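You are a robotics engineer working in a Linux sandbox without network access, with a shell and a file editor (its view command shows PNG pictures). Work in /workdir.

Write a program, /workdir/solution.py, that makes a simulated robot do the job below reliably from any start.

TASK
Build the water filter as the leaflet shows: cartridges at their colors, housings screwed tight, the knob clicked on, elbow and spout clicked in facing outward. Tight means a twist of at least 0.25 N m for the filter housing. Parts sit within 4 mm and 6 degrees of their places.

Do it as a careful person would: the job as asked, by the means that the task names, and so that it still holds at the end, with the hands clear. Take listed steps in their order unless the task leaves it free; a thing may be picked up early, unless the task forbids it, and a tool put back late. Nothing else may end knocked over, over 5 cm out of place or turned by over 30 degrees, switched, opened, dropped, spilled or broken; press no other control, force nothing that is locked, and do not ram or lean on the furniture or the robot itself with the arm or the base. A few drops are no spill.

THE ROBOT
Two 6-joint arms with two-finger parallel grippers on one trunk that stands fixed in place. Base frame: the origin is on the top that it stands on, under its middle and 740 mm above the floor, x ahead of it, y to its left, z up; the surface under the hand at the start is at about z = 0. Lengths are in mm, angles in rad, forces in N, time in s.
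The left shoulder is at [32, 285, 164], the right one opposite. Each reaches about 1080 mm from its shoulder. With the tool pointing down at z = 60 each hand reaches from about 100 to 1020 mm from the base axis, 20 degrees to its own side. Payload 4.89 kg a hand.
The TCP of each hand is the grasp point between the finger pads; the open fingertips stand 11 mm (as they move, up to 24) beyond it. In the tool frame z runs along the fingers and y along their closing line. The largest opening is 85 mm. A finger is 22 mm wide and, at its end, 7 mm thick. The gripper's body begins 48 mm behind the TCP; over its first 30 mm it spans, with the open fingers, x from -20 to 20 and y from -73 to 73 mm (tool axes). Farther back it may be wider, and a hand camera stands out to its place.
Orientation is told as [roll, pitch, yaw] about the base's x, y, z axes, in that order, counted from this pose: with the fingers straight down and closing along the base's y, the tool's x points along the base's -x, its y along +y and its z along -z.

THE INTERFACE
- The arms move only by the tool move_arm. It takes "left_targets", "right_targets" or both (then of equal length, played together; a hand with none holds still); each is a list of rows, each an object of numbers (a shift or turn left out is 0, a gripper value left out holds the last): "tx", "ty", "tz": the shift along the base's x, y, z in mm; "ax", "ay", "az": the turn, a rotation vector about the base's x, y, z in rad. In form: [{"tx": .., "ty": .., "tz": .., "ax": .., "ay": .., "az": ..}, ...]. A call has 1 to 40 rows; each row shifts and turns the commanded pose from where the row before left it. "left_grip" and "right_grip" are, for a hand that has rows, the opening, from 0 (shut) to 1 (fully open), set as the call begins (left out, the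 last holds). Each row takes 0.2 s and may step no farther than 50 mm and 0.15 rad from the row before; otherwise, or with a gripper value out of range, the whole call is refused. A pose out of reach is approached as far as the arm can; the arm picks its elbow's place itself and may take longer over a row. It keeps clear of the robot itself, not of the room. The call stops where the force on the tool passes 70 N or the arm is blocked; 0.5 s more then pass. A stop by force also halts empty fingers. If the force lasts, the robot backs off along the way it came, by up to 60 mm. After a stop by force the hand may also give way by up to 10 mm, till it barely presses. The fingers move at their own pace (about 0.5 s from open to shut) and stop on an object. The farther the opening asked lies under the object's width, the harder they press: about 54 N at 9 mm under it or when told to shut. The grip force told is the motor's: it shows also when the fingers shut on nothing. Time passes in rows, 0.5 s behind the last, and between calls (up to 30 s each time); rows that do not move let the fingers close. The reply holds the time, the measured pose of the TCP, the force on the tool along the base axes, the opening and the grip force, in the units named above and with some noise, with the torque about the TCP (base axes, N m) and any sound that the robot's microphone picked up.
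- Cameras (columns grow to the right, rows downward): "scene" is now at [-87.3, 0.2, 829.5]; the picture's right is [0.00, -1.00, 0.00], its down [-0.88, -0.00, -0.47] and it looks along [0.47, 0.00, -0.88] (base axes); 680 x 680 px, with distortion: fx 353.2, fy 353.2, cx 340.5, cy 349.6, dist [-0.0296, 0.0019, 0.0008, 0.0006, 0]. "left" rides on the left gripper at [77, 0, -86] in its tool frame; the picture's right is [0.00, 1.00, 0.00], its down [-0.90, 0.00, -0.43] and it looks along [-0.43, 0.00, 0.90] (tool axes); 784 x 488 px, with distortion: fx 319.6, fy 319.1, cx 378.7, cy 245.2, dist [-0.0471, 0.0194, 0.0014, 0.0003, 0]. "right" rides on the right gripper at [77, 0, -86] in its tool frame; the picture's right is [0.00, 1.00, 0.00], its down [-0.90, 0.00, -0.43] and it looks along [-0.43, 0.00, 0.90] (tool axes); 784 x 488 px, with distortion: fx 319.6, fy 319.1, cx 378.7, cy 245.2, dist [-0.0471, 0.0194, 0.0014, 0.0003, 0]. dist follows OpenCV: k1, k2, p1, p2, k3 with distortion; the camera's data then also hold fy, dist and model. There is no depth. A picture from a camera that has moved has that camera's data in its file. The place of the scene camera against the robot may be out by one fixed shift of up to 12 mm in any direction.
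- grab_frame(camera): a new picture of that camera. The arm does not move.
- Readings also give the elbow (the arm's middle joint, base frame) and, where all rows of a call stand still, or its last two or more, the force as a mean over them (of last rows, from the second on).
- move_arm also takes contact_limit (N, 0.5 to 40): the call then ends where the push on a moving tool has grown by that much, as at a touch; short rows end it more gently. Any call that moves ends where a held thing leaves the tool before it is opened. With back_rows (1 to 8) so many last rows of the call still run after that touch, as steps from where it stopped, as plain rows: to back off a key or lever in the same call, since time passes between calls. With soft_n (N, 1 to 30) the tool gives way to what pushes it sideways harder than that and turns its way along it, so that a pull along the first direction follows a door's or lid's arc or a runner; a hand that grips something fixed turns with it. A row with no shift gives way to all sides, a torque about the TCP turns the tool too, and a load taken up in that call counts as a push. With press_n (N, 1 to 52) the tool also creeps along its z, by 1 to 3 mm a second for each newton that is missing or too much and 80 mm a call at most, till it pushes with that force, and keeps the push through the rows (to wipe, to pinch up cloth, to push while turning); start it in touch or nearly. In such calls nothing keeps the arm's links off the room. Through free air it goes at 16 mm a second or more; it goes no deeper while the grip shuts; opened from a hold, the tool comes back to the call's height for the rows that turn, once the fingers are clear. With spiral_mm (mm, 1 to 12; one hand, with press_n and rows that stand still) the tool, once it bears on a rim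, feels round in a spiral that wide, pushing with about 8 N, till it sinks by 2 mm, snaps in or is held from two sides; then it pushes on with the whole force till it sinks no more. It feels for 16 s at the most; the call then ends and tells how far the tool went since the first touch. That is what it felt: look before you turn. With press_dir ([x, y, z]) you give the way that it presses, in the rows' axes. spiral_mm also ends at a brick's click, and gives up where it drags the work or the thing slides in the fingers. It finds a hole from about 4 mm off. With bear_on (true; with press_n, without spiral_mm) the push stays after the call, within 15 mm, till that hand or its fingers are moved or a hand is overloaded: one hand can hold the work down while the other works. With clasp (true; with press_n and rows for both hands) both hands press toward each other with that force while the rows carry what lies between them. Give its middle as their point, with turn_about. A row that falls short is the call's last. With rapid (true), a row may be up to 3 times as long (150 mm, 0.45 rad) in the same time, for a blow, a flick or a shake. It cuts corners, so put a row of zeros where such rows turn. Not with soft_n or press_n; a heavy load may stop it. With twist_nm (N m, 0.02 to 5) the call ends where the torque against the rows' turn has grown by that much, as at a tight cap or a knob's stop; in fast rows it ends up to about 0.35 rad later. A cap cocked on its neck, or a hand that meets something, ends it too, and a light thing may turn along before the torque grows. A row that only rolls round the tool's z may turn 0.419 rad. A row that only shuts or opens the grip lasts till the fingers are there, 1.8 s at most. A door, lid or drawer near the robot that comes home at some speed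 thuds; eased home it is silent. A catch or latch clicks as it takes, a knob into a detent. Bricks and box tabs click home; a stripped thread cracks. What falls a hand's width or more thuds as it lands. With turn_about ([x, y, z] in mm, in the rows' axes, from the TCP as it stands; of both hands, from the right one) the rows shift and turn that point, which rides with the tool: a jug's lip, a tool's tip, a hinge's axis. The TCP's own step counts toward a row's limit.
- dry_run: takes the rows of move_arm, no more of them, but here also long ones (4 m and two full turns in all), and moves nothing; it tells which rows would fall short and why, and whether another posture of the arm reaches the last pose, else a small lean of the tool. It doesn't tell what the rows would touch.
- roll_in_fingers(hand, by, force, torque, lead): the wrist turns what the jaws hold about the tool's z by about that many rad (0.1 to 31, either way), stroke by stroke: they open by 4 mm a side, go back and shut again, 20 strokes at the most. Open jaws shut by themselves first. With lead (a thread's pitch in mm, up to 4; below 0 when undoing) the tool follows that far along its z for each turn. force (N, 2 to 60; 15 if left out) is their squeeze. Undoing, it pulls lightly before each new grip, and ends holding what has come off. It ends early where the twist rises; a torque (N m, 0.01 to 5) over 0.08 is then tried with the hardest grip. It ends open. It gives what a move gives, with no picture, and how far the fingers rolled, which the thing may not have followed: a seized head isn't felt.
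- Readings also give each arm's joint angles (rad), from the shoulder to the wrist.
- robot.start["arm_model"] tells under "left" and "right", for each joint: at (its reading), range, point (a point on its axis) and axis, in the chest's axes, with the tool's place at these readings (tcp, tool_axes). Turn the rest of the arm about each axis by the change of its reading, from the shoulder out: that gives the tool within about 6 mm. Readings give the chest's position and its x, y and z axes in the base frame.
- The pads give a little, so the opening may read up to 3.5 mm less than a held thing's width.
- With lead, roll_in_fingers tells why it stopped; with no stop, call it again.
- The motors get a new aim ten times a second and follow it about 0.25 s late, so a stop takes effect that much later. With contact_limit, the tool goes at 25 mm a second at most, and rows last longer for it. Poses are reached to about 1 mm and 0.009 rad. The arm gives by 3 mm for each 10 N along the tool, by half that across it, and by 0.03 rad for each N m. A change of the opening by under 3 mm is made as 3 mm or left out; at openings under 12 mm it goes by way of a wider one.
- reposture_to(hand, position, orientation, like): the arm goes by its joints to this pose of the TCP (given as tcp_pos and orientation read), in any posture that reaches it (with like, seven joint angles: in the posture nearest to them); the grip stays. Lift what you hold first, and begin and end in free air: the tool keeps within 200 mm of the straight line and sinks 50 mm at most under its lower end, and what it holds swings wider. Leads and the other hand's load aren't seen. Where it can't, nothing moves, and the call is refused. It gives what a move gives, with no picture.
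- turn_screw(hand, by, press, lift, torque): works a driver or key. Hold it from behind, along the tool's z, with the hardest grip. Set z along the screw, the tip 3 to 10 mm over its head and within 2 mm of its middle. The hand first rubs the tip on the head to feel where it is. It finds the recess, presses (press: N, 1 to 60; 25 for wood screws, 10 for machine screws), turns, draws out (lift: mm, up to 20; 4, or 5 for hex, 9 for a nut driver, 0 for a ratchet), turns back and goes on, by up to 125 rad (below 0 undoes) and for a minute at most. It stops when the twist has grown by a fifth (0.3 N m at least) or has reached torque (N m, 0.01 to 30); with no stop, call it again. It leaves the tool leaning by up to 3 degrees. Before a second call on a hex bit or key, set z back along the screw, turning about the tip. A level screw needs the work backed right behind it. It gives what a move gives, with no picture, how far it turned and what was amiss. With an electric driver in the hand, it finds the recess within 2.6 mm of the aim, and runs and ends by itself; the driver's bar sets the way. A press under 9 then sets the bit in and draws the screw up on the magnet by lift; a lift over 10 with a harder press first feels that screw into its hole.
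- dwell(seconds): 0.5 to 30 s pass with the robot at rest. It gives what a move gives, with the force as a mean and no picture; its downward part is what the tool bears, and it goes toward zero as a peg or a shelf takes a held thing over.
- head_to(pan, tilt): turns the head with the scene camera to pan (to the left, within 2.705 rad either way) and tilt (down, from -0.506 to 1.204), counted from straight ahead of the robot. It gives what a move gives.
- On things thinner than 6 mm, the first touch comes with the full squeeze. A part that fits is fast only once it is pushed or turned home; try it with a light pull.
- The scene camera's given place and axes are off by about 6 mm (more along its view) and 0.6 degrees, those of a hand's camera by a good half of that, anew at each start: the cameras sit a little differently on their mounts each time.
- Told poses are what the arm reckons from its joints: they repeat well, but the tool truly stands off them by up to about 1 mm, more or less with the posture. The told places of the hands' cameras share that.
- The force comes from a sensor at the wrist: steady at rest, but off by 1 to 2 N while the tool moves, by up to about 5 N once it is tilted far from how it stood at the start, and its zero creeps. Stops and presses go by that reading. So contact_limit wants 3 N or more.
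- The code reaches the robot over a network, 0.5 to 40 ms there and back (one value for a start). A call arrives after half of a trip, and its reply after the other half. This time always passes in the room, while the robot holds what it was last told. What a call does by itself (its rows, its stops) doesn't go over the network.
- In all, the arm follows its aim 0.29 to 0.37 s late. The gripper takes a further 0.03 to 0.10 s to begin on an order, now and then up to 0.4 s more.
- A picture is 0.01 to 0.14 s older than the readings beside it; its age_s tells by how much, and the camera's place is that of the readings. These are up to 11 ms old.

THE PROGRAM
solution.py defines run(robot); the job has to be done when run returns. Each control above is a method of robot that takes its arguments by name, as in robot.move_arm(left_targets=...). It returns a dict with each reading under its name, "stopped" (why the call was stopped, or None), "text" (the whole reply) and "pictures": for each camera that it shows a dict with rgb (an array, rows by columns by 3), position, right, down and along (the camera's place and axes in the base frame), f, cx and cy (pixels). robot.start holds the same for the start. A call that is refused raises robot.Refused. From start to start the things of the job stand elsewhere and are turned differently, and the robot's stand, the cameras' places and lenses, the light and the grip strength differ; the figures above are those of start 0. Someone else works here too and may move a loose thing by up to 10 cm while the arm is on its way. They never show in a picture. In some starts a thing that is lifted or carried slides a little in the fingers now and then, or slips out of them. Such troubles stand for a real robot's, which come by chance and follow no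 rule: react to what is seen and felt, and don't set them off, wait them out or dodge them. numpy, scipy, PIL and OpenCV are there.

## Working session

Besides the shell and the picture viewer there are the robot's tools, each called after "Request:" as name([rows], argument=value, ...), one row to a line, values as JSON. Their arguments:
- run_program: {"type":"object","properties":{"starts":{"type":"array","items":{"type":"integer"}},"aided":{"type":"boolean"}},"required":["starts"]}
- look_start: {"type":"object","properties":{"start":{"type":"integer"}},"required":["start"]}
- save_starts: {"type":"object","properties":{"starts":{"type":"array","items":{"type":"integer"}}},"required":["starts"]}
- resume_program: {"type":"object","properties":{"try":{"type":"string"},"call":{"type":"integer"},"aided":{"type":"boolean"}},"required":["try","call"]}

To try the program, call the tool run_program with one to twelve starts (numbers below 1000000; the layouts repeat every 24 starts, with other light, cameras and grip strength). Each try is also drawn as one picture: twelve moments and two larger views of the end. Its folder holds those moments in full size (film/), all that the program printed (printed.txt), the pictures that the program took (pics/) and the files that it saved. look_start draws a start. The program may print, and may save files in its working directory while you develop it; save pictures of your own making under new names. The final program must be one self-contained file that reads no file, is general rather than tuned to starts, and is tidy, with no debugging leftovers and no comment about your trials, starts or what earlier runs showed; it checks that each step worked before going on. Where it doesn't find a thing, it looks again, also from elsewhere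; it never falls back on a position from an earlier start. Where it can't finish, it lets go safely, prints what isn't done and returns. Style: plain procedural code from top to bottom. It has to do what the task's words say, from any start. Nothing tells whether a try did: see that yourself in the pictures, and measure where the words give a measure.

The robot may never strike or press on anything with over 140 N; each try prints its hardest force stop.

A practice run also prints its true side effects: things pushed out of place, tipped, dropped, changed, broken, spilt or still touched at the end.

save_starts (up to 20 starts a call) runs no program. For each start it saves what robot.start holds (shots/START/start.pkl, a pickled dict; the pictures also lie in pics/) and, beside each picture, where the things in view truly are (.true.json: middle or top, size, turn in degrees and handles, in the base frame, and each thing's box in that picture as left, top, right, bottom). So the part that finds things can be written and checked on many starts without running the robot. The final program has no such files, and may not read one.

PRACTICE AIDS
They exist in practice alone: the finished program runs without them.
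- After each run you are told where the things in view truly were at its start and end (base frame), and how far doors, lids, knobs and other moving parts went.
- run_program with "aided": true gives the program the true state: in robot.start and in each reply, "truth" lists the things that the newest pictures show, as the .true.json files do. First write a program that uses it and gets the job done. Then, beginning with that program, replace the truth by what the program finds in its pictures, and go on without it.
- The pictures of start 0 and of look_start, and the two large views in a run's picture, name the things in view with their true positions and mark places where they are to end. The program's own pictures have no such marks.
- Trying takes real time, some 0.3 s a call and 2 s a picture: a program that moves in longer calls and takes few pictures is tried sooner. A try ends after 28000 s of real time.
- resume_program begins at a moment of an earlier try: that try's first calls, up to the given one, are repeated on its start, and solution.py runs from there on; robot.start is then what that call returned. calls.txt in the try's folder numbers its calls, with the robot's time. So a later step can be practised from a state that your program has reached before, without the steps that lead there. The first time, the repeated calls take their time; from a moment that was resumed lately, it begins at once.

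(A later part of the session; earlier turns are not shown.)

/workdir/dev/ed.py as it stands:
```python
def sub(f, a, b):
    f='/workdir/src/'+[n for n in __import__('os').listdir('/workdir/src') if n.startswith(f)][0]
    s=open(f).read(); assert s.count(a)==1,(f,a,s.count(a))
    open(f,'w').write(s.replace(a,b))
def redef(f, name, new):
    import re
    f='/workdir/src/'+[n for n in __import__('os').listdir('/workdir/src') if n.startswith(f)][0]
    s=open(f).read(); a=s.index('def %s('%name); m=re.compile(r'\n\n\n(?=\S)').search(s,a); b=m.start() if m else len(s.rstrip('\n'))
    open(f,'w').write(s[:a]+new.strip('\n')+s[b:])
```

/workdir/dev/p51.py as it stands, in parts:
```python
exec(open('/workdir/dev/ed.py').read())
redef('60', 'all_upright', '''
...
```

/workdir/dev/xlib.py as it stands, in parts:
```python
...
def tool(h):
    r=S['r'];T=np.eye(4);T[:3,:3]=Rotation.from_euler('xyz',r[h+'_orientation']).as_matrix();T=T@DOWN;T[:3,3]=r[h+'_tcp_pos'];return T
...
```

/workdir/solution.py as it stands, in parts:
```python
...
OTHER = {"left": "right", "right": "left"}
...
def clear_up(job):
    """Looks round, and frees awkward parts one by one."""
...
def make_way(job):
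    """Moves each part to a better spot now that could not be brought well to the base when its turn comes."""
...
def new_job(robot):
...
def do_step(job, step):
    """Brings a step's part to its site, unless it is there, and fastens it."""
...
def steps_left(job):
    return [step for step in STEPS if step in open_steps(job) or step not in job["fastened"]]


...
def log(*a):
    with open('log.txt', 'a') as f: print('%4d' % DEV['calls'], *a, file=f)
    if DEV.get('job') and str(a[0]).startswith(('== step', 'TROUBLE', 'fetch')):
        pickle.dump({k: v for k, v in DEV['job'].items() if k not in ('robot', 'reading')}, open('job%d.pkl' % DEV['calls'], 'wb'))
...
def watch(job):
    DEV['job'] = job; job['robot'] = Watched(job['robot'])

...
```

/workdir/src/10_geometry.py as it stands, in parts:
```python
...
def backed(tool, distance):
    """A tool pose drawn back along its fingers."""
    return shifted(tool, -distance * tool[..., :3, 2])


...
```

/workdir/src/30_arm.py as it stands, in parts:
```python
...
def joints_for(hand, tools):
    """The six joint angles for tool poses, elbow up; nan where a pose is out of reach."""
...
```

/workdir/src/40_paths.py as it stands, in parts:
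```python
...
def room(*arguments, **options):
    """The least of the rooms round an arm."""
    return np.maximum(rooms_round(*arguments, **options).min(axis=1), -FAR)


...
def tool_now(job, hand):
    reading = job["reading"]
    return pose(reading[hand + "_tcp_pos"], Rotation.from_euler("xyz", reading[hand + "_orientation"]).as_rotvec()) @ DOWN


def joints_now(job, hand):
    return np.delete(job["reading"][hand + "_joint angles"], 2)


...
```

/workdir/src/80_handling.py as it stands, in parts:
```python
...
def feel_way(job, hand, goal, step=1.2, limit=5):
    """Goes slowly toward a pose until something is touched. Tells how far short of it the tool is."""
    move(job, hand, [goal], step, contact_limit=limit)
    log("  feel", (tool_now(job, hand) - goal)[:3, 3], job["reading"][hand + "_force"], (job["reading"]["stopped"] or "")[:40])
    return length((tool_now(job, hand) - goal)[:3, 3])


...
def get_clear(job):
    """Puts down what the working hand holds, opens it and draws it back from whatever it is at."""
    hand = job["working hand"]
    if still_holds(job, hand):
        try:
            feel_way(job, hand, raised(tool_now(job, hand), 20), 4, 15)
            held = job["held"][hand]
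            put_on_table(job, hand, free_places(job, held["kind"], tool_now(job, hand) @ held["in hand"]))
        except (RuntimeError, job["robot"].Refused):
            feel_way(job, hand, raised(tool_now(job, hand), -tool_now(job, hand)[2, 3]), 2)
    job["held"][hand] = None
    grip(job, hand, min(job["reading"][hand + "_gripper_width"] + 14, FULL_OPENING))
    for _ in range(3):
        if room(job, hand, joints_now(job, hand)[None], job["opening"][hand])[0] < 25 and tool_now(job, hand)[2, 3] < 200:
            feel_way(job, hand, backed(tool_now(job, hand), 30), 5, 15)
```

```bash
cd /workdir && cat > /tmp/p2.py <<'EOF'
exec(open('/workdir/dev/ed.py').read())
sub('80', '''        if room(job, hand, joints_now(job, hand)[None], job["opening"][hand])[0] < 25 and tool_now(job, hand)[2, 3] < 200:
            feel_way(job, hand, backed(tool_now(job, hand), 30), 5, 15)''', '''        tool, back = tool_now(job, hand), backed(tool_now(job, hand), 30)
        room_here, room_back = room(job, hand, np.array([joints_now(job, hand), joints_for(hand, back)]), job["opening"][hand])
        if tool[2, 3] < 200 and room_here < 25 or tool[2, 3] < 130 and room_back > 10:
            feel_way(job, hand, back, 5, 15)''')
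EOF
python3 /tmp/p2.py; cat src/50_edges.py src/60_looking.py
```

```text
# ---------------------------------------------------------------- fitting outlines to the edges in pictures

# How far a pose may be off, along and about the axes of a frame.
ON_TABLE = np.array([10, 10, 0.05, 0.0005, 0.0005, 0.2])
ANY_WAY = np.array([10, 10, 10, 0.2, 0.2, 0.2])
LEANING_PLAY = np.array([10, 10, 10, 0.5, 0.5, 0.2])
MOUNT_PLAY = np.array([4, 4, 6, 0.008, 0.008, 0.008])


def camera_pose(job, picture):
    """Where the camera really was: its told pose, corrected for how it sits on its mount."""
    return picture["told"] @ job["mounts"][picture["camera"]]


def pixels_of(picture, points):
    """The pixels of points given in the camera's frame."""
    return points[..., :2] / np.maximum(points[..., 2:], 1) * picture["focus"] + picture["centre"]


def value_at(image, pixels, layers=...):
    """The values of an image at pixels; its border stands for all that lies outside."""
    columns = np.clip(pixels[..., 0] + 0.5, 0, image.shape[1] - 1).astype(np.intp)
    return image[np.clip(pixels[..., 1] + 0.5, 0, image.shape[0] - 1).astype(np.intp), columns, layers]


def outline(solids, eye, step):
    """Points about a step apart on the edges of solids as seen from the eye, and the edges' directions."""
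    points, directions = [], []

    def add_line(first, second):
        points.append(first + spread(0, 1, step / length(second - first))[:, None] * (second - first))
        directions.append(np.broadcast_to(unit(second - first), points[-1].shape))

    for solid in solids:
        if "axis" not in solid:
            # A rounded edge shows only where it is a silhouette.
            half = (solid["high"] - solid["low"]) / 2 - solid["rounding"]
            for i, signs in itertools.product(range(3), itertools.product((-1, 1), repeat=2)):
                corner, along = np.insert(signs, i, 0), np.eye(3)[i]
                middle = middle_of([solid]) + corner * half
                outward = unit(np.cross(along, eye - middle))
                outward = outward * np.sign(outward @ corner) * solid["rounding"]
                if np.all(outward * corner >= 0):
                    add_line(middle + outward - half * along, middle + outward + half * along)
            continue
        axis, heights, radii = solid["axis"], solid["heights"], solid["radii"]
        middles = solid["at"] + heights[:, None] * axis
        toward = eye - solid["at"] - (eye - solid["at"]) @ axis * axis
        ahead, aside = unit(toward), np.cross(axis, unit(toward))
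        rims = list(zip(middles, radii)) + [(middles[end], solid["bore"]) for end in (0, -1) if solid["bore"]]
        for middle, radius in rims if solid["rims"] else []:
            angles = circle(int(2 * np.pi * radius / step) + 6)[:, None]
            outward = np.cos(angles) * ahead + np.sin(angles) * aside
            points.append(middle + radius * outward)
            directions.append(np.cross(axis, outward))
        for i, sign in itertools.product(range(len(radii) - 1), (-1, 1)):
            if abs(radii[i + 1] - radii[i]) < 0.9 and length(toward) > radii[i]:
                cosine = radii[i] / length(toward)
                outward = cosine * ahead + sign * np.sqrt(1 - cosine ** 2) * aside
                add_line(middles[i] + radii[i] * outward, middles[i + 1] + radii[i + 1] * outward)
    return np.vstack(points), np.vstack(directions)


def hidden_by(things, points, eye):
    """Which points lie behind any of the things, as seen from the eye."""
    rays = points[:, None] + 0.8 * 1.22 ** np.arange(27)[:, None] * unit(eye - points)[:, None]
    return gaps_to(things, np.insert(rays, 3, 0, axis=-1), far=0.0).min(axis=1) < -0.25


def find_edges(picture, pixels, normals, reach):
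    """For each pixel: how far along its normal the best edge within reach lies, and how sure that is."""
    offsets = np.arange(-reach - 1.5, reach + 1.51, 0.5)
    along = normals[:, ::-1] * (-1, 1)
    grid = (pixels[:, None, None] + offsets[:, None, None] * normals[:, None, None]
            + np.array([-1.5, 0, 1.5])[:, None] * along[:, None, None]).reshape(len(pixels), -1, 2)
    colours = cv2.remap(picture["smooth"], grid.astype(np.float32), None, cv2.INTER_LINEAR)
    colours = colours.reshape(len(pixels), len(offsets), 3, 3).mean(axis=2)
    slopes = length(colours[:, 2:] - colours[:, :-2])
    before, here, after = slopes[:, :-2], slopes[:, 1:-1], slopes[:, 2:]
    peaks = here * ((here >= before) & (here >= after))
    best = np.arange(len(pixels)), np.argmax(peaks * np.exp(-0.5 * (offsets[2:-2] / reach) ** 2), axis=1)
    between = 0.25 * (before - after)[best] / np.minimum((before - 2 * here + after)[best], -1e-6)
    return offsets[2:-2][best[1]] + np.clip(between, -0.25, 0.25), np.clip((peaks[best] - 2) / 12, 0, 1)


def match_outline(job, picture, thing, others, reach):
    """Pairs a thing's visible outline with a picture's edges: points, pixels, normals and weights."""
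    camera = camera_pose(job, picture)
    seen_from = inverse(camera) @ thing["pose"]
    step = 3.5 * length(seen_from[:3, 3]) / picture["focus"][0]
    points, directions = outline(thing["solids"], inverse(seen_from)[:3, 3], step)
    pixels = pixels_of(picture, carried(seen_from, points))
    along = pixels_of(picture, carried(seen_from, points + 0.1 * directions)) - pixels
    seen = value_at(picture["free"], pixels) & (carried(seen_from, points)[:, 2] > 30)
    seen[seen] = ~hidden_by([thing] + others, carried(thing["pose"], points[seen]), camera[:3, 3])
    points, pixels, normals = points[seen], pixels[seen], unit(along[seen])[:, ::-1] * (-1, 1)
    offsets, weights = find_edges(picture, pixels, normals, reach) if seen.any() else np.zeros((2, 0))
    return points, pixels + offsets[:, None] * normals, normals, weights


def twist_of(frame):
    return np.r_[frame[:3, 3], Rotation.from_matrix(frame[:3, :3]).as_rotvec()]


def fit_outline(job, pictures, thing, play, axes=None, cameras=(), reaches=(4, 3, 2, 2), others=()):
    """Moves a thing, and the named cameras on their mounts, until its outline lies on the pictures' edges.

    It may move by about play along and about the axes of a frame: by default upright ones at its middle.
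    Tells for each picture how many points of the outline meet an edge, and how many are in view.
    """
    first_pose = thing["pose"]
    axes = pose(centre_of(thing)) if axes is None else axes
    others = [other for other in others if other is not thing]
    plays = np.concatenate([play] + [MOUNT_PLAY] * len(cameras))
    state = np.concatenate([np.zeros(6)] + [twist_of(job["mounts"][camera]) for camera in cameras])
    for reach in reaches:
        matches = [match_outline(job, picture, thing, others, reach) for picture in pictures]
        for _ in range(5):
            stiffness, pull, tallies = np.diag(plays ** -2.0), -state / plays ** 2, []
            for picture, (points, pixels, normals, weights) in zip(pictures, matches):
                camera = camera_pose(job, picture)
                seen = carried(inverse(camera) @ thing["pose"], points)
                misses = np.sum((pixels - pixels_of(picture, seen)) * normals, axis=1)
                sideways = normals * picture["focus"] / seen[:, 2:]
                slopes = np.c_[sideways, -np.sum(sideways * seen[:, :2], axis=1) / seen[:, 2]]
                in_axes = inverse(axes) @ camera
                turned_slopes = slopes @ in_axes[:3, :3].T
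                rows = np.zeros((len(seen), len(state)))
                rows[:, :6] = np.c_[turned_slopes, np.cross(carried(in_axes, seen) - state[:3], turned_slopes)]
                if picture["camera"] in cameras:
                    first = 6 + 6 * cameras.index(picture["camera"])
                    rows[:, first:first + 6] = -np.c_[slopes, np.cross(seen, slopes)]
                trust = 0.3 * weights / (max(0.4, reach / 4) ** 2 + misses ** 2)
                stiffness += rows.T @ (trust[:, None] * rows)
                pull += rows.T @ (trust * misses)
                tallies.append((np.sum(weights * (np.abs(misses) < 0.8)), len(misses)))
            state = state + np.linalg.solve(stiffness, pull)
            thing["pose"] = axes @ pose(state[:3], state[3:6]) @ inverse(axes) @ first_pose
            for camera, twist in zip(cameras, state[6:].reshape(-1, 6)):
                job["mounts"][camera] = pose(twist[:3], twist[3:])
    return np.array(tallies).T


# ---------------------------------------------------------------- looking round

# The loose things, the most striking ones first.
LOOSE = ["holder", "rest"] + 3 * ["housing"] + CARTRIDGES[::-1] + 3 * ["ring"] + ["elbow", "knob", "spout"]
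# Where things may stand that have not been found yet.
UNSEEN = new_thing("unseen", solids=[block("", (160, -700, 0), (800, 700, 120)), block("", (380, -700, 0), (800, 700, 175))])
# For the left hand: points on the table to look at, with the hand's heading; the right hand mirrors them.
SURVEY_VIEWS = [((240, 410), 1.57), ((500, 420), 0.4), ((420, 170), 0.0)]
SECOND_VIEWS = [((300, 540), 0.8), ((620, 380), -0.8), ((330, 270), -1.6), ((230, 30), 0.8)]
CALIBRATION_VIEWS = [(175, -2.2), (260, -0.8), (175, 0.8), (260, 2.2)]
BASE_PLAY = np.array([3, 3, 0.3, 0.001, 0.001, 0.02])
HELD_PLAY = np.array([0.3, 0.3, 1, 0.004, 0.004, 0.1])
SLID_PLAY = np.array([8, 0.4, 10, 0.004, 0.004, 0.004])
PIVOTED_PLAY = np.array([8, 0.4, 10, 0.004, 0.15, 0.004])
SEAT_PLAY = np.array([0.7, 0.7, 2, 0.02, 0.02, 0.2])
FLAT_PLAY = np.array([1, 1, 0.5, 0.005, 0.005, 0.01])
ASKEW_PLAY = np.array([3, 3, 5, 0.25, 0.25, 0])


def take_picture(job, camera):
    return read_picture(job, camera, job["robot"].grab_frame(camera=camera)["pictures"][camera])


def look_down_at(job, hand, point, distance, yaw):
    """A list with one picture of a point, from about this far and with about this heading; empty if there is no way."""
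    tools, costs = [], []
    leans = [(0, 0)] + list(itertools.product((0.25, 0.5), circle(8)))
    for (lean, way), turn, farther in itertools.product(leans, (0, -0.5, 0.5, -1, 1, -2, 2), (0, 60)):
        leaning = pose(point, lean * np.array([np.cos(way), np.sin(way), 0]))
        tools.append(backed(leaning @ spin(yaw + turn) @ DOWN, distance + farther))
        costs.append(2 * lean + abs(turn) + farther / 100)
    rooms = room(job, hand, joints_for(hand, np.array(tools)), job["opening"][hand])
    best = np.argmin(np.array(costs) + 10 * (rooms < 15) + 10 * (rooms < 5))
    if rooms[best] < 5:
        return []
    try:
        travel(job, hand, tools[best])
    except NoWay:
        return []
    return [take_picture(job, hand)]


def look_over_table(job, views):
    """Pictures of the table from both hands. Each survey looks from other sides."""
    pictures, middle = [], np.mean(job["table"], axis=0)[1]
    for hand in job["working hand"], OTHER[job["working hand"]]:
        for (x, y), yaw in views:
            pictures += look_down_at(job, hand, (x, middle + SIDE[hand] * y, 0), 230, SIDE[hand] * (yaw - 0.9 * job["surveys"]))
    return pictures


def look_closely(job, thing):
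    """Pictures of a thing from three sides."""
    middle = centre_of(thing)
    return [picture for yaw in wrapped(circle(3) + 0.8 * job["surveys"])
            for picture in look_down_at(job, "left" if middle[1] > 0 else "right", middle, 170, yaw)]


def calibrate(job, scene):
    """Learns from pictures of the base how the cameras sit on their mounts. Gives the pictures."""
    base, pictures = job["base"], []
    for hand in job["working hand"], OTHER[job["working hand"]]:
        for distance, yaw in CALIBRATION_VIEWS:
            pictures += look_down_at(job, hand, base["pose"][:3, 3] + DECK * UP, distance, SIDE[hand] * yaw)
    views = [(picture, open_pixels(job, picture, [])) for picture in pictures]
    base["pose"] = best_pose(job, views, base, base["pose"][None], np.array([10, 10, 0, 0, 0, 0.03]))
    job["mounts"] = {camera: pose() for camera in job["mounts"]}
    met, count = fit_outline(job, pictures, base, ON_TABLE, cameras=list(SIDE), reaches=(14, 10, 8, 6, 4, 3, 2, 2))
    log("cal", met / (count + 5))
    if len(pictures) < 6 or np.sum(met < 0.25 * count) > 1:
        raise RuntimeError("the pictures of the base disagree")
    fit_outline(job, [scene], base, ON_TABLE / 1e4, cameras=["scene"], reaches=(10, 8, 5, 3, 2, 2))
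    job["calibrated"] = True
    return pictures


def with_prop(things):
    return things + [new_thing("prop", thing["pose"] @ inverse(RESTING["leaflet"][0]))
                     for thing in things if thing["kind"] == "leaflet"]


def still_there(job, pictures, thing, others):
    """Whether the pictures show a thing where it was. If so, it is measured anew."""
    views = best_views(job, [(picture, open_pixels(job, picture, others)) for picture in pictures], thing, 4)
    fitted = dict(thing)
    edges = edge_share(job, [picture for picture, _ in views], fitted, ON_TABLE, others)
    colours = quality(job, views, fitted)[0]
    log("  still", thing["kind"], centre_of(thing), round(colours, 2), round(edges, 2), round(apart(fitted["pose"], thing["pose"]), 1))
    if edges < 0.2 or edges + max(colours, 0) < 0.55:
        return False
    thing.update(fitted)
    return True


def knocked_cartridges(job, pictures):
    """Gives the cartridges that no longer stand upright on their pegs, and takes them off the list of parts."""
    knocked = []
    for part in job["parts"]:
        kind, site = step_of(part)
        if kind in CARTRIDGES and ("housing", site) in open_steps(job):
            thing, without = new_thing(kind, job["base"]["pose"] @ part[1]), besides(job["parts"], part)
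            views = best_views(job, [(picture, picture["free"]) for picture in pictures], thing, 4)
            shown, others = [picture for picture, _ in views], with_parts(job, without)["things"]
            share = edge_share(job, shown, dict(thing), SEAT_PLAY, others, thing["pose"])
            log("  upright", kind, round(share, 2))
            if share < 0.42:
                thing.update(pose=best_pose(job, views, thing, thing["pose"][None], ASKEW_PLAY, thing["pose"]), leans=True)
                fit_outline(job, shown, thing, ANY_WAY, reaches=(6, 4, 2, 2), others=others)
                set_parts(job, without)
                knocked.append(thing)
    return knocked


def find_all(job, pictures, before):
    """Finds the leaflet, the base and all that is not on it, first where it was before. Gives the kinds that it misses."""
    for picture in pictures:
        mask_robot(job, picture)
    known = [thing for thing in before if still_there(job, pictures, thing, with_prop(besides(before, thing)))]
    missing, kinds = [], ["leaflet", "base"] + LOOSE
    for kind in [kind for kind, _ in job["parts"]] + [thing["kind"] for thing in known]:
        kinds.remove(kind)
    for kind in kinds:
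        wanted = job["base"] if kind == "base" else new_thing(kind)
        thing = find_thing(job, pictures, wanted, with_prop(known))
        if thing is None:
            missing.append(kind)
        else:
            wanted.update(thing)
            known.append(wanted)
    job["things"] = with_prop(known)
    return missing


def set_walls(job, scene):
    """Measures the table; there may be walls close behind it and beside it."""
    job["table"] = low, high = find_table(job, scene)
    job["walls"] = [new_thing("walls", solids=[block("", (high[0] + 20, -2000, -100), (2000, 2000, 2000)),
                                               block("", (-500, high[1] + 90, -100), (2000, 2000, 2000)),
                                               block("", (-500, -2000, -100), (2000, low[1] - 90, 2000))])]


def survey(job):
    """Finds the things: roughly with the scene camera, then with the hands' cameras, and closely what lies anew."""
    before = [thing for thing in job["things"] if job["calibrated"] and thing["kind"] in ["leaflet", "base"] + LOOSE
              and not thing["handled"]]
    job["things"] = besides(job["things"], UNSEEN) + [UNSEEN]
    for hand in sorted(SIDE, key=lambda hand: -SIDE[hand] * tool_now(job, hand)[1, 3]):
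        park(job, hand)
    pictures = [take_picture(job, "scene")]
    set_walls(job, pictures[0])
    missing = find_all(job, pictures, before)
    for views in SURVEY_VIEWS, SECOND_VIEWS:
        job["things"].append(UNSEEN)
        pictures += look_over_table(job, views)
        if not job["calibrated"] and "base" not in missing:
            pictures += calibrate(job, pictures[0])
            set_walls(job, pictures[0])
            before = [job["base"]]
        missing = find_all(job, pictures, before)
        knocked = [] if "base" in missing else knocked_cartridges(job, pictures)
        if knocked:
            before += knocked
            missing = find_all(job, pictures, before)
        strays = [thing for thing in job["things"] if thing["kind"] in GRIPS and not among(thing, before)
                  and (job["surveys"] or thing["leans"])]
        if strays:
            job["things"].append(UNSEEN)
            pictures += [picture for thing in strays[:4] for picture in look_closely(job, thing)]
            missing = find_all(job, pictures, before)
        if job["calibrated"] and not missing:
            break
    job["surveys"] += 1
    log("survey", missing, [(t["kind"], centre_of(t).round(), t["pose"][2, 2].round(2), t["leans"]) for t in strays])
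    if set(missing) - {"holder", "rest"} or not job["calibrated"]:
        raise RuntimeError("not found: " + ", ".join(missing))


def set_parts(job, parts):
    """Notes which parts are on the base, as pairs of a kind and a pose in the base's frame."""
    job["parts"] = parts
    job["base"]["solids"] = SHAPES["base"] + [solid for kind, seat in parts for solid in moved(SHAPES[kind], seat)]


def step_of(part):
    kind, seat = part
    return kind, tuple(seat[:2, 3])


def open_steps(job):
    """The steps whose parts are not on the base."""
    return [step for step in STEPS if step not in map(step_of, job["parts"])]


def add_part(job, thing, site):
    """Notes that a thing has been put at a site on the base."""
    _, highest, lowest = SEATS[thing["kind"]]
    found = inverse(job["base"]["pose"]) @ thing["pose"]
    height = lowest if thing["kind"] == "ring" else np.clip(found[2, 3], lowest, highest)
    set_parts(job, job["parts"] + [(thing["kind"], pose(site + (height,), (0, 0, heading(found[:3, 0]))))])
    job["things"] = besides(job["things"], thing)


def with_parts(job, parts, gone=()):
    """A copy of the job in which these parts are on the base and some loose things are gone."""
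    base = dict(job["base"])
    others = [thing for thing in job["things"] if not among(thing, (job["base"], *gone))]
    copy = dict(job, base=base, things=others + [base])
    set_parts(copy, parts)
    return copy


def look(job, hand, wide=False):
    """A hand's picture; if wide or needed, the scene camera's too. Follows the base, and finds it again if it was moved."""
    pictures = [take_picture(job, camera) for camera in (hand, "scene")[:1 + wide]]
    base, held = job["base"], job["held"][hand]
    others = besides(job["things"], base)
    if held is not None:
        held["pose"] = tool_now(job, hand) @ held["in hand"]
        others.append(held)
    fitted = dict(base, pose=levelled(base["pose"], 0))
    met, count = fit_outline(job, pictures, fitted, BASE_PLAY, reaches=(6, 4, 2, 2), others=others).sum(axis=1)
    log("  base", round(met), count, twist_of(inverse(levelled(base["pose"], 0)) @ fitted["pose"]) * (1, 1, 1, 1e3, 1e3, 1e3))
    if not wide and (met < 0.43 * count or count < 200):
        return look(job, hand, wide=True)
    if count < 60:
        return pictures
    if met < 0.43 * count:
        found = find_thing(job, pictures, base, others)
        fitted = best_by_edges(job, pictures, [fitted, found or fitted], others)
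        log("  BASE searched", fitted is found, twist_of(inverse(levelled(base["pose"], 0)) @ fitted["pose"]) * (1, 1, 1, 1e3, 1e3, 1e3))
        if edge_share(job, pictures, fitted, BASE_PLAY, others) < 0.3:
            raise RuntimeError("the base is not where it was")
    base["pose"] = fitted["pose"]
    return pictures


def edge_share(job, pictures, thing, play, others, axes=None):
    """Fits a thing to the pictures, and tells what share of its outline then lies on edges."""
    met, count = fit_outline(job, pictures, thing, play, axes, reaches=(6, 4, 2, 2), others=others).sum(axis=1)
    return met / (count + 5)


def locate(job, pictures, thing):
    """Measures a loose thing closely, and makes sure that nothing else has left its place."""
    for other in job["things"]:
        if other["kind"] not in LOOSE:
            continue
        others = besides(job["things"], other)
        views = [(picture, open_pixels(job, picture, others)) for picture in pictures]
        if other is thing:
            near = best_pose(job, views, thing, thing["pose"][None], np.array([5, 5, 0, 0, 0, 0.08]), count=150)
            best = best_by_edges(job, pictures, [dict(thing), dict(thing, pose=near)], others)
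            thing.update(best_of_look_alikes(job, pictures, best, others))
        colours, seen = quality(job, views, other)
        if other is thing or colours * seen < -0.2 * seen - 100:
            edges = edge_share(job, pictures, dict(other), ON_TABLE, others)
            log("  locate", other["kind"], other is thing, round(colours, 2), round(seen), round(edges, 2))
            if edges + max(colours, 0) < 0.4:
                raise RuntimeError("the %s is not where it was" % other["kind"])


def locate_in_hand(job, hand, picture):
    """Measures how a part lies in the fingers, where it may have slid."""
    held, tool = job["held"][hand], tool_now(job, hand)
    picture = dict(picture, robot=picture["robot"][length(picture["robot"][:, :3] - tool[:3, 3]) < 100])
    mask_robot(job, picture)
    pads = backed(tool, -PAD_DEPTH)
    choices = [dict(held)]
    for play in SLID_PLAY, PIVOTED_PLAY:
        choices.append(dict(held, pose=best_outline(job, picture, held, play, pads)))
        fit_outline(job, [picture], choices[-1], play / 4, pads, reaches=(4, 3), others=job["things"])
    shares = [edge_share(job, [picture], choice, HELD_PLAY, job["things"], choice["pose"] @ pose(middle_of(held["solids"]) * UP))
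              for choice in choices]
    best = np.argmax(np.subtract(shares, (0, 0.05, 0.12)))
    log("  held", np.array(shares), best, twist_of(inverse(pads) @ choices[best]["pose"] @ inverse(held["pose"]) @ pads) * (1, 1, 1, 57, 57, 57))
    held["pose"] = choices[best]["pose"]
    held["in hand"] = inverse(tool) @ held["pose"]


def newest_part(job):
    kind, seat = job["parts"][-1]
    return new_thing(kind, job["base"]["pose"] @ seat)


def reseat(job, seat):
    set_parts(job, job["parts"][:-1] + [(job["parts"][-1][0], seat)])


def inspect(job, hand):
    """Measures the newest part on the base, notes its heading and gives its pose in the base's frame."""
    pictures = look(job, hand)
    part, (kind, seat) = newest_part(job), job["parts"][-1]
    others, axes = with_parts(job, job["parts"][:-1])["things"], part["pose"]
    choices = [(part, FLAT_PLAY if kind == "ring" else SEAT_PLAY, 0)]
    if kind in FACING:
        choices.append((dict(part, pose=best_outline(job, pictures[0], part, SEAT_PLAY, axes, 1000)), SEAT_PLAY, 0))
    for height in (8, 20) if kind == "ring" else ():
        views = [(picture, picture["free"]) for picture in pictures]
        choices.append((dict(part, pose=best_pose(job, views, part, raised(axes, height)[None], ASKEW_PLAY)), ANY_WAY, 0.08))
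    shares = [edge_share(job, pictures, choice, play, others, axes) - doubt for choice, play, doubt in choices]
    log("  inspect", kind, np.array(shares), *[twist_of(inverse(axes) @ t[0]["pose"]) * (1, 1, 1, 57, 57, 57) for t in choices])
    if max(shares) < 0.25:
        set_parts(job, job["parts"][:-1])
        raise RuntimeError("the %s is not on the base" % kind)
    found = inverse(job["base"]["pose"]) @ choices[np.argmax(shares)][0]["pose"]
    reseat(job, pose(seat[:3, 3], (0, 0, heading(found[:3, 0]))))
    return found
```

```bash
cd /workdir && cat src/55_search.py
```

```text
# ---------------------------------------------------------------- pictures and their colours

# Colours as log(red / green), log(blue / green) and log(green), counted from the table's: middles and spreads.
TABLE_SPREAD = np.array([0.04, 0.06, 0.4])
COLOURS = {"white": ((0.17, 0.10, 0.35), (0.05, 0.06, 0.25)), "grey": ((0.14, 0.16, -0.35), (0.05, 0.06, 0.22)),
           "black": ((0.13, 0.10, -1.2), (0.07, 0.09, 0.3)), "metal": ((0.2, 0.05, 0.0), (0.06, 0.08, 0.6)),
           "paper": ((0.17, 0.10, 0.0), (0.06, 0.08, 0.6)), "blue": ((-0.32, 0.57, -0.4), (0.12, 0.12, 0.5)),
           "clear": ((-0.03, 0.19, -0.38), (0.06, 0.06, 0.4)), "green": ((-0.43, -0.35, -0.3), (0.11, 0.11, 0.5)),
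           "wood": ((0.35, -0.24, -0.1), (0.07, 0.09, 0.5)), "red": ((0.85, -0.08, -0.6), (0.2, 0.12, 0.5))}


def read_picture(job, camera, data):
    """A camera's picture without distortion, with its told pose and the robot as it stood."""
    lens = np.array([[data["f"], 0, data["cx"]], [0, data["fy"], data["cy"]], [0, 0, 1]])
    size = data["rgb"].shape[1::-1]
    maps = cv2.initUndistortRectifyMap(lens, np.asarray(data["dist"], float), None, lens, size, cv2.CV_32FC1)
    rgb = cv2.remap(data["rgb"], *maps, cv2.INTER_CUBIC, borderMode=cv2.BORDER_REPLICATE).astype(np.float32)
    axes = Rotation.from_matrix(np.array([data["right"], data["down"], data["along"]]).T)
    spheres = [MAST[:-6], [(0, 0, 10, 68)]]
    for hand in SIDE:
        arm = arm_spheres(hand, joints_now(job, hand))
        in_hand = np.vstack([PALM[:5], finger_spheres(job["reading"][hand + "_gripper_width"])])
        spheres += [arm[:35], spheres_in(tool_now(job, hand), in_hand)] if hand == camera else [arm]
    picture = dict(camera=camera, told=pose(data["position"], axes.as_rotvec()), focus=np.diag(lens)[:2],
                   centre=lens[:2, 2], smooth=cv2.GaussianBlur(rgb, (0, 0), 0.7), robot=np.vstack(spheres))
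    mask_robot(job, picture)
    rate_colours(job, picture)
    return picture


def covered_by(picture, outlines, margin):
    """The pixels inside outlines, each the hull of points given in the camera's frame."""
    covered = np.zeros(picture["smooth"].shape[:2], np.uint8)
    for points in outlines:
        points = points[points[:, 2] > 20]
        if len(points) > 2:
            cv2.fillConvexPoly(covered, cv2.convexHull(pixels_of(picture, points).round().astype(np.int32)), 1)
    return cv2.dilate(covered, np.ones((2 * margin + 1,) * 2, np.uint8)) > 0


def mask_robot(job, picture):
    """Marks the pixels that the robot leaves free."""
    centres = carried(inverse(camera_pose(job, picture)), picture["robot"][:, :3])
    first = unit(np.cross(centres, (0, 1, 0)))
    angles = circle(12)[:, None]
    around = np.cos(angles) * first[:, None] + np.sin(angles) * np.cross(unit(centres), first)[:, None]
    free = ~covered_by(picture, centres[:, None] + 1.04 * picture["robot"][:, 3, None, None] * around, 3)
    picture["free"] = np.pad(free[3:-3, 3:-3], 3)


def table_grid(low, high, step):
    return np.stack(np.meshgrid(np.arange(low[0], high[0], step), np.arange(low[1], high[1], step), 0.0), -1)[:, :, 0]


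def pixels_at(job, picture, points):
    return pixels_of(picture, carried(inverse(camera_pose(job, picture)), points))


def rate_colours(job, picture):
    """Rates each pixel for each colour, from -100 (it is the table) to 100 (it has that colour)."""
    logs = np.log(picture["smooth"] + 6)
    logs = np.dstack([logs[..., 0] - logs[..., 1], logs[..., 2] - logs[..., 1], logs[..., 1]])
    tint = job["tints"].get(picture["camera"])
    if tint is None:
        pixels = pixels_at(job, picture, table_grid((100, -480), (520, 480), 8).reshape(-1, 3))
        tints = value_at(logs, pixels[value_at(picture["free"], pixels)])[:, :2]
        tint = np.median(tints[tints.sum(axis=1) < np.percentile(tints.sum(axis=1), 55)], axis=0)
    for _ in range(3):
        is_table = picture["free"] & (length(logs[..., :2] - tint) < 0.06)
        tint = (logs[is_table][:, :2].sum(axis=0) + 5000 * tint) / (is_table.sum() + 5000)
    job["tints"].setdefault(picture["camera"], tint)
    usual = (logs[is_table][:, 2].sum() + 4.6) / (is_table.sum() + 1)
    weight, light = (cv2.blur(cv2.blur(np.float32(image), (75, 75)), (75, 75)) for image in (is_table, is_table * logs[..., 2]))
    logs -= np.dstack([np.broadcast_to(tint, weight.shape + (2,)), (light + 0.01 * usual) / (weight + 0.01)])

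    def likeness(middle, deviation):
        return np.exp(-0.5 * np.sum(np.square((logs - np.float32(middle)) / np.float32(deviation)), axis=2))

    # Metal mirrors the table, but unevenly.
    table, anything = likeness(0, TABLE_SPREAD), 0.03
    uneven = np.sqrt(np.abs(cv2.blur(logs[..., 2] ** 2, (5, 5)) - cv2.blur(logs[..., 2], (5, 5)) ** 2))
    glint = np.clip((uneven - 2 * np.median(uneven[::4, ::4]) - 0.02) / 0.06, 0, 1) * (logs[..., 2] > -0.3)
    rates = []
    for name, colour in COLOURS.items():
        like = likeness(*colour) + (2 * glint * table if name == "metal" else 0)
        rates.append((100 * (like - table - anything / 2) / (like + table + anything)).astype(np.int8))
    picture["rates"], picture["table"] = np.dstack(rates), table > 0.1


def find_table(job, picture):
    """The corners of the table top, low and high, from its colour in the scene camera's picture."""
    grid = table_grid((100, -1000), (1000, 1000), 5)
    pixels = pixels_at(job, picture, grid)
    green = value_at(picture["table"] & picture["free"], pixels)
    across = grid[green.mean(axis=1) > 0.3, 0, 1]
    along = grid[0, green.mean(axis=0) > 0.2, 0]
    if len(across) < 100 or len(along) < 60:
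        raise RuntimeError("the table is not seen")
    return np.array([0, across.min()]), np.array([along.max(), across.max()])


# ---------------------------------------------------------------- finding things by their colours

def colour_numbers(names):
    return np.array([list(COLOURS).index(name) for name in names])


def open_pixels(job, picture, known):
    """The free pixels that look down on the table and show none of the known things, but maybe what lies on them."""
    camera = inverse(camera_pose(job, picture))
    table = carried(camera, table_grid(job["table"][0] + 20, job["table"][1] - 15, 10).reshape(-1, 3))
    mask = picture["free"] & covered_by(picture, [table], 0)
    for thing in known:
        own = {solid["colour"] for solid in SHAPES[thing["kind"]]}
        for colour in {solid["colour"] for solid in thing["solids"]}:
            solids = [solid for solid in thing["solids"] if solid["colour"] == colour]
            covered = covered_by(picture, [carried(camera @ thing["pose"], corners_of(solid)) for solid in solids], 3)
            # The leaflet is printed in all colours.
            if own != {"paper"}:
                rates = picture["rates"][covered][:, colour_numbers(own | {colour})]
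                covered[covered] = picture["table"][covered] | (rates.max(axis=1) > -30)
            mask &= ~covered
    return mask


def probes_of(solids):
    """Some hundred points on a thing's skin, with their normals and the numbers of their colours."""
    step = min(17.0, np.sqrt(len(skin(solids, 8)[0]) * 64 / (400 if len(solids) > 8 else 150)))
    points, normals, colours = skin(solids, step)
    return points, normals * step ** 2, colour_numbers(colours)


def support(job, views, probes, poses):
    """For each pose: the area that shows the thing's colours less that which does not, and the area seen.

    Each view is a picture with a mask of the pixels that count.
    """
    points, normals, colours = probes
    gain, seen = np.zeros((2, len(poses)))
    for picture, mask in views:
        frames = np.float32(inverse(camera_pose(job, picture)) @ poses)
        shown = carried(frames, points).astype(np.float32)
        facing = -np.sum(normals.astype(np.float32) @ np.swapaxes(frames[:, :3, :3], 1, 2) * unit(shown), axis=2)
        pixels = pixels_of(picture, shown)
        weights = np.maximum(facing, 0) * value_at(mask, pixels) * np.minimum(300 / np.maximum(shown[..., 2], 1), 2)
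        gain += np.sum(weights * value_at(picture["rates"], pixels, colours), axis=1) / 100
        seen += weights.sum(axis=1)
    return gain, seen


def scattered(frame, axes, play, count):
    """Random poses that differ from one by up to about play along and about the axes of a frame."""
    random = np.random.default_rng(3)
    twists = random.normal(size=(count, 6)) * play * random.uniform(0.1, 1.3, (count, 1))
    return axes @ pose(twists[:, :3], twists[:, 3:]) @ inverse(axes) @ frame


def breed(score, thing, poses, play, axes, count):
    """Breeds the pose with the best score from the given ones, by ever smaller changes of about play."""
    random = np.random.default_rng(1)
    for share in 1, 0.7, 0.5, 0.3, 0.2, 0.1:
        poses = poses[np.argsort(-score(poses))[:int(2 + 20 * share)]]
        parents = random.choice(poses, count)
        twists = random.normal(size=(count, 6)) * play * share
        pivots = pose(carried(parents, middle_of(thing["solids"]))[:, 0]) if axes is None else axes
        poses = np.concatenate([poses, pivots @ pose(twists[:, :3], twists[:, 3:]) @ inverse(pivots) @ parents])
    return poses[np.argmax(score(poses))]


def best_pose(job, views, thing, poses, play, axes=None, count=400):
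    """The pose near the given ones that a thing's colours support best."""
    probes = probes_of(thing["solids"])
    return breed(lambda poses: support(job, views, probes, poses)[0], thing, poses, play, axes, count)


def best_outline(job, picture, thing, play, axes, count=8000):
    """The pose, within about play of a thing's own, in which its outline runs best along the picture's edges."""
    across, down = (cv2.Sobel(picture["smooth"], cv2.CV_32F, *order) / 8 for order in ((1, 0), (0, 1)))
    grain = cv2.GaussianBlur(np.dstack([np.sum(a * b, axis=2) for a, b in ((across, across), (down, down), (across, down))]), (0, 0), 1.3)
    grain = (grain[..., 1] - grain[..., 0] + 2j * grain[..., 2]) / (grain[..., 0] + grain[..., 1] + 12) * picture["free"]
    camera = camera_pose(job, picture)
    eye = (inverse(thing["pose"]) @ camera)[:3, 3]
    points, directions = outline(thing["solids"], eye, 6 * length(eye) / picture["focus"][0])
    seen = ~hidden_by([thing], carried(thing["pose"], points), camera[:3, 3])

    def score(poses):
        pixels, further = (pixels_of(picture, carried(inverse(camera) @ poses, (points + ahead * directions)[seen])) for ahead in (0, 0.1))
        return np.real(value_at(grain, pixels) * (unit(further - pixels) @ (1, 1j)) ** 2).sum(axis=1)

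    return breed(score, thing, scattered(thing["pose"], axes, play, count), play / 4, axes, 400)


def on_deck_or_table(spots, known):
    """Points on the table, raised to the deck where the base is."""
    bases = [thing for thing in known if thing["kind"] == "base"]
    return spots + np.outer(gaps_to(bases, np.insert(spots + 15 * UP, 3, 0, axis=1)) < 0, DECK * UP)


def likely_poses(job, views, thing, known):
    """Resting poses in which some point of a thing lies on a spot of its colour."""
    random, count = np.random.default_rng(2), 50000
    points, _, colours = probes_of(thing["solids"])
    ways, anchors = random.choice(RESTING[thing["kind"]], count), random.integers(len(points), size=count)
    ways[:, :2, 3] -= np.einsum("nij,nj->ni", ways[:, :2], np.insert(points[anchors], 3, 1, axis=1))
    spots = on_deck_or_table(np.insert(random.uniform(*job["table"], (count, 2)), 2, 0, axis=1), known)
    tops = spots + np.einsum("nij,nj->ni", ways[:, :3], np.insert(points[anchors], 3, 1, axis=1))
    gain = np.zeros(count)
    for picture, mask in views:
        pixels = pixels_at(job, picture, tops)
        gain += value_at(mask, pixels) * value_at(picture["rates"], pixels, colours[anchors])
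    best = np.argsort(-gain * random.uniform(0.5, 1, count))[:200]
    return np.concatenate([pose(spots[best]) @ spin(angle + random.uniform(0, 0.4, 200)) @ ways[best] for angle in circle(16)])


def quality(job, views, thing):
    """How well a thing's colours show where it is thought to be, from -1 to 1, and the area seen."""
    gain, seen = support(job, views, probes_of(thing["solids"]), thing["pose"][None])
    return gain[0] / (seen[0] + 1), seen[0]


def best_by_edges(job, pictures, choices, known):
    """Fits things in different poses to the edges, and gives the one whose outline meets them best."""
    gains = []
    for thing in choices:
        fit_outline(job, pictures, thing, ANY_WAY if thing["leans"] else ON_TABLE, reaches=(6, 4, 2), others=known)
        met, count = np.sum([fit_outline(job, [picture], dict(thing), ON_TABLE, reaches=(3, 2), others=known)
                             for picture in pictures], axis=(0, 2))
        gains.append(met - (0.38 if thing["leans"] else 0.3) * count)
    return choices[np.argmax(gains)]


def turned_round(thing):
    pivot = pose(centre_of(thing))
    return dict(thing, pose=pivot @ spin(np.pi) @ inverse(pivot) @ thing["pose"])


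def end_for_end(thing):
    middle = pose(middle_of(thing["solids"]))
    return dict(thing, pose=thing["pose"] @ middle @ pitch(np.pi) @ inverse(middle))


def knob_by_its_hole(job, pictures, knob):
    """The knob with its foot at the end that shows a dark hole."""
    spots, votes = np.c_[np.cos(circle(8)), np.sin(circle(8)), np.zeros(8)], []
    for choice in knob, end_for_end(knob):
        votes.append(0.0)
        for picture in pictures:
            eye = (inverse(choice["pose"]) @ camera_pose(job, picture))[:3, 3]
            inner, outer = (pixels_at(job, picture, carried(choice["pose"], radius * spots)) for radius in (1.5, 7.5))
            if unit(eye)[2] < -0.3 and value_at(picture["free"], outer).all():
                contrast = np.log(np.median(value_at(picture["smooth"], outer)) / (value_at(picture["smooth"], inner).mean() + 1))
                log("   hole", len(votes), round(unit(eye)[2], 2), round(length(eye)), round(contrast, 2))
                votes[-1] -= (contrast - 0.2) * unit(eye)[2] / length(eye) ** 2
    return end_for_end(knob) if votes[1] > votes[0] else knob


def best_of_look_alikes(job, pictures, thing, known):
    """Tells a thing's pose from those that look much the same: the other way round, or off by a cartridge's band."""
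    choices = [thing]
    if thing["kind"] == "knob":
        return knob_by_its_hole(job, pictures, thing)
    if thing["kind"] in ("base", "housing"):
        choices.append(end_for_end(thing) if thing["leans"] else turned_round(thing))
    elif thing["kind"] in CARTRIDGES and abs(thing["pose"][2, 2]) < 0.7:
        choices += [dict(thing, pose=backed(thing["pose"], shift)) for shift in (-6.5, 6.5)]
    return best_by_edges(job, pictures, choices, known) if choices[1:] else thing


def ways_to_rest(job, views, thing, play, known):
    """The thing in each way that it could rest about where it is."""
    body = middle_of([max(thing["solids"], key=lambda solid: np.prod(solid["high"] - solid["low"]))])
    spot = on_deck_or_table(carried(thing["pose"], body) * (1, 1, 0), known)[0]
    choices = []
    for level, way in itertools.product({0, spot[2]}, RESTING[thing["kind"]]):
        poses = pose((*spot[:2], level)) @ spin(circle(36)) @ shifted(way, carried(way, body)[0] * (-1, -1, 0))
        choices.append(dict(thing, pose=best_pose(job, views, thing, poses, play, count=150), leans=level > 0))
    return choices


def stands_for(job, kind, known):
    """Where the foot of a part may stand other than on the table: in the holder or at a free site on the base."""
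    feet = [other["pose"] @ pose(hole) for other in known for hole in HOLES if (kind, other["kind"]) == ("spout", "holder")]
    return feet + [job["base"]["pose"] @ pose(site + (SEATS[kind][2] + 2,))
                   for next_kind, site in open_steps(job)[:1] if next_kind == kind]


def leaning(job, views, thing):
    """The thing in the pose of any tilt and height, near its own, that its colours support best."""
    poses = scattered(thing["pose"], pose(centre_of(thing)), LEANING_PLAY, 3000)
    return dict(thing, pose=best_pose(job, views, thing, poses, LEANING_PLAY / 4), leans=True)


def heights_of(thing):
    """The least, the mean and the greatest height of a thing's skin."""
    heights = carried(thing["pose"], skin(thing["solids"], 4)[0])[:, 2]
    return np.array([heights.min(), heights.mean(), heights.max()])


def best_views(job, views, thing, count):
    return sorted(views, key=lambda view: -quality(job, [view], thing)[1])[:count]


def find_thing(job, pictures, thing, known):
    """Searches the table for a thing like this, beside the known ones. None if there is none."""
    views = [(picture, open_pixels(job, picture, known)) for picture in pictures]
    kind, probes = thing["kind"], probes_of(thing["solids"])
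    play = np.array([0.08, 0.08, 0, 0, 0, 0]) * length(np.subtract(*bounds(thing["solids"]))) + (0, 0, 0, 0, 0, 0.15)
    poses = [*likely_poses(job, views, thing, known), *(other["pose"] for other in things_like(job, kind))]
    thing = dict(thing, pose=best_pose(job, views, thing, np.array(poses), play))
    choices = ways_to_rest(job, views, thing, play / 2, known)
    for foot in stands_for(job, kind, known):
        choices.append(dict(thing, pose=best_pose(job, views, thing, foot @ spin(circle(72)), play / 10, count=100)))
    gains = support(job, views, probes, np.array([choice["pose"] for choice in choices]))[0]
    if gains.max() <= 0:
        return None
    views = best_views(job, views, choices[np.argmax(gains)], 5)
    choices = [choices[i] for i in np.argsort(-gains) if gains[i] > 0.7 * gains.max()]

    # Colours tell the ways of resting apart only roughly, so edges decide. A part may also lean on something.
    pictures = [picture for picture, _ in views]
    thing = best_by_edges(job, pictures, choices, known)
    if kind in GRIPS and len(pictures) > 2:
        choices = [thing, dict(thing, leans=True)] + [leaning(job, views, choice) for choice in choices[:2]]
        best = best_by_edges(job, pictures, choices, known)
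        if np.abs(heights_of(best) - heights_of(thing)).max() > 3.5:
            thing = best
    thing = best_of_look_alikes(job, pictures, thing, known)
    log("  found", thing["kind"], thing["leans"], centre_of(thing), quality(job, views, thing), edge_share(job, pictures, dict(thing), ON_TABLE, known))
    fairest = sorted(views, key=lambda view: -np.prod(quality(job, [view], thing)))[:3]
    return thing if quality(job, fairest, thing)[0] > 0.1 else None
```

```bash
cd /workdir && cat > /tmp/p3.py <<'EOF'
exec(open('/workdir/dev/ed.py').read())
redef('90', 'run', '''def build(job):
    clear_up(job)
    make_way(job)
    for step in steps_left(job):
        do_step(job, step)


def attempt(job, action, *arguments):
    """Does something, and tells whether that went without trouble."""
    try:
        action(job, *arguments)
    except (RuntimeError, ValueError, IndexError, job["robot"].Refused) as trouble:
        print("Trouble: %s." % trouble)
        log("TROUBLE", repr(trouble), "|", job["reading"].get("stopped"), tool_now(job, job["working hand"])[:3, 3])
        return False
    return True


def run(robot):
    job, troubles = new_job(robot), []
    watch(job)
    while steps_left(job) and troubles.count(steps_left(job)[0]) < 8 and len(troubles) < 20:
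        if not attempt(job, build):
            troubles.append(steps_left(job)[0])
            attempt(job, get_clear)
    for hand in job["working hand"], OTHER[job["working hand"]]:
        attempt(job, park, hand)
    undone = [kind for kind, _ in steps_left(job)]
    print("Not done: " + ", ".join(undone) if undone else "The filter is built.")
''')
EOF
python3 /tmp/p3.py
cat > dev/final.sh <<'EOF'
cd /workdir; cat src/*.py | grep -vE '^\s*(log\(|watch\(job\))' > solution.py; python3 -m pyflakes solution.py; python3 -c "import ast;ast.parse(open('solution.py').read())"; wc solution.py
EOF
sh dev/final.sh; grep -nE '.{121,}' src/*.py | grep -vE ':\s*log\(' | cut -c1-190; grep -n "log(" solution.py
```

```text
  2251  13795 112340 solution.py
src/40_paths.py:87:        gaps = [4 * (np.interp(-joints[rows, 0], -swings, swept) - 3), 4 * (own - job["self margin"]), over_shoulder - 10]
src/40_paths.py:117:    between[:, :3, 3] = shares * tools[0, :3, 3] + (1 - shares) * tools[1, :3, 3] + random.normal(0, (80, 80, 30), (90, 3))
src/40_paths.py:183:    return pose(reading[hand + "_tcp_pos"], Rotation.from_euler("xyz", reading[hand + "_orientation"]).as_rotvec()) @ DOWN
src/55_search.py:75:    weight, light = (cv2.blur(cv2.blur(np.float32(image), (75, 75)), (75, 75)) for image in (is_table, is_table * logs[..., 2]))
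src/55_search.py:181:    grain = cv2.GaussianBlur(np.dstack([np.sum(a * b, axis=2) for a, b in ((across, across), (down, down), (across, down))]), (0, 0), 1.3)
src/55_search.py:182:    grain = (grain[..., 1] - grain[..., 0] + 2j * grain[..., 2]) / (grain[..., 0] + grain[..., 1] + 12) * picture["free"]
src/55_search.py:189:        pixels, further = (pixels_of(picture, carried(inverse(camera) @ poses, (points + ahead * directions)[seen])) for ahead in (0, 0.1))
src/55_search.py:214:    return np.concatenate([pose(spots[best]) @ spin(angle + random.uniform(0, 0.4, 200)) @ ways[best] for angle in circle(16)])
src/55_search.py:253:                contrast = np.log(np.median(value_at(picture["smooth"], outer)) / (value_at(picture["smooth"], inner).mean() + 1))
src/55_search.py:284:    feet = [other["pose"] @ pose(hole) for other in known for hole in HOLES if (kind, other["kind"]) == ("spout", "holder")]
src/60_looking.py:8:UNSEEN = new_thing("unseen", solids=[block("", (160, -700, 0), (800, 700, 120)), block("", (380, -700, 0), (800, 700, 175))])
src/60_looking.py:50:            pictures += look_down_at(job, hand, (x, middle + SIDE[hand] * y, 0), 230, SIDE[hand] * (yaw - 0.9 * job["surveys"]))
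src/60_looking.py:109:                thing.update(pose=best_pose(job, views, thing, thing["pose"][None], ASKEW_PLAY, thing["pose"]), leans=True)
src/60_looking.py:117:    """Finds the leaflet, the base and all that is not on it, first where it was before. Gives the kinds that it misses."""
src/60_looking.py:215:    """A hand's picture; if wide or needed, the scene camera's too. Follows the base, and finds it again if it was moved."""
src/60_looking.py:274:    shares = [edge_share(job, [picture], choice, HELD_PLAY, job["things"], choice["pose"] @ pose(middle_of(held["solids"]) * UP))
src/60_looking.py:301:        choices.append((dict(part, pose=best_pose(job, views, part, raised(axes, height)[None], ASKEW_PLAY)), ANY_WAY, 0.08))
src/70_grasps.py:31:               "ring": [new_hold((0, 0, 2.5), 6, (-0.6, -0.3, 0, 0.3, 0.6, 0.9, 1.2), cost=1, gap=14, wall=RING_WALL + 0.5)],
src/70_grasps.py:225:            if gaps_to(besides(others, rest), spheres_in(there["pose"], rim)).min() < 3 or rest_under(job, there) is not rest:
src/70_grasps.py:238:    lean, way, side, flip = np.array(list(itertools.product(np.arange(5) * 0.12, np.arange(5) * np.pi / 8, (-1, 1), circle(2)))).T
src/70_grasps.py:248:            stations = [backed(tools, STAND_OFF), backed(tools, 45), tools, shifted(tools, shift / 2), ends, backed(ends, STAND_OFF)]
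src/70_grasps.py:256:    """Where fingertips may start to shift a part with these skin points: low or high behind it, or just behind its top."""
src/70_grasps.py:268:    """The hand, the pose of shut fingertips, their shift and their spot, for the best way to slide or roll a part clear."""
src/80_handling.py:197:        if not line_up(job, hand, site, first_touch + HOVER, along_view * np.cross(UP, closing) + across_view * closing):
src/80_handling.py:225:        room_here, room_back = room(job, hand, np.array([joints_now(job, hand), joints_for(hand, back)]), job["opening"][hand])
src/90_steps.py:9:    """Brings a hand over the newest part and measures that. Gives the hand, its pose for the hold and how far it can turn."""
src/90_steps.py:33:    """Sets shut fingertips on the top of the newest part. Gives the hand and how far the TCP is over the part's foot."""
src/90_steps.py:42:    """Looks whether the newest ring lies flat round its boss. If not, fingertips spread it off the boss's top and press it down."""
src/90_steps.py:187:    """Gets a part out of a tight spot: takes it or a part that hems it in away, or else shifts it with the fingertips."""
src/90_steps.py:188:    misses, spheres = misses_at(job, thing), spheres_in(thing["pose"], np.insert(skin(thing["solids"], 8)[0], 3, 0, axis=1))
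src/90_steps.py:204:    """The parts that lean or lie on something, the highest first, that grasps have failed on, or that are next and cannot be taken."""
src/90_steps.py:245:    job = dict(robot=robot, reading=robot.start, things=[], base=new_thing("base"), parts=[], calibrated=False, surveys=0,
src/90_steps.py:246:               fastened=[], misses=[], mounts={camera: pose() for camera in ("scene", *SIDE)}, tints={}, held=dict.fromkeys(SIDE))
795:# Colours as log(red / green), log(blue / green) and log(green), counted from the table's: middles and spreads.
853:    logs = np.log(picture["smooth"] + 6)
1043:                contrast = np.log(np.median(value_at(picture["smooth"], outer)) / (value_at(picture["smooth"], inner).mean() + 1))
python3.13: No module named pyflakes
```

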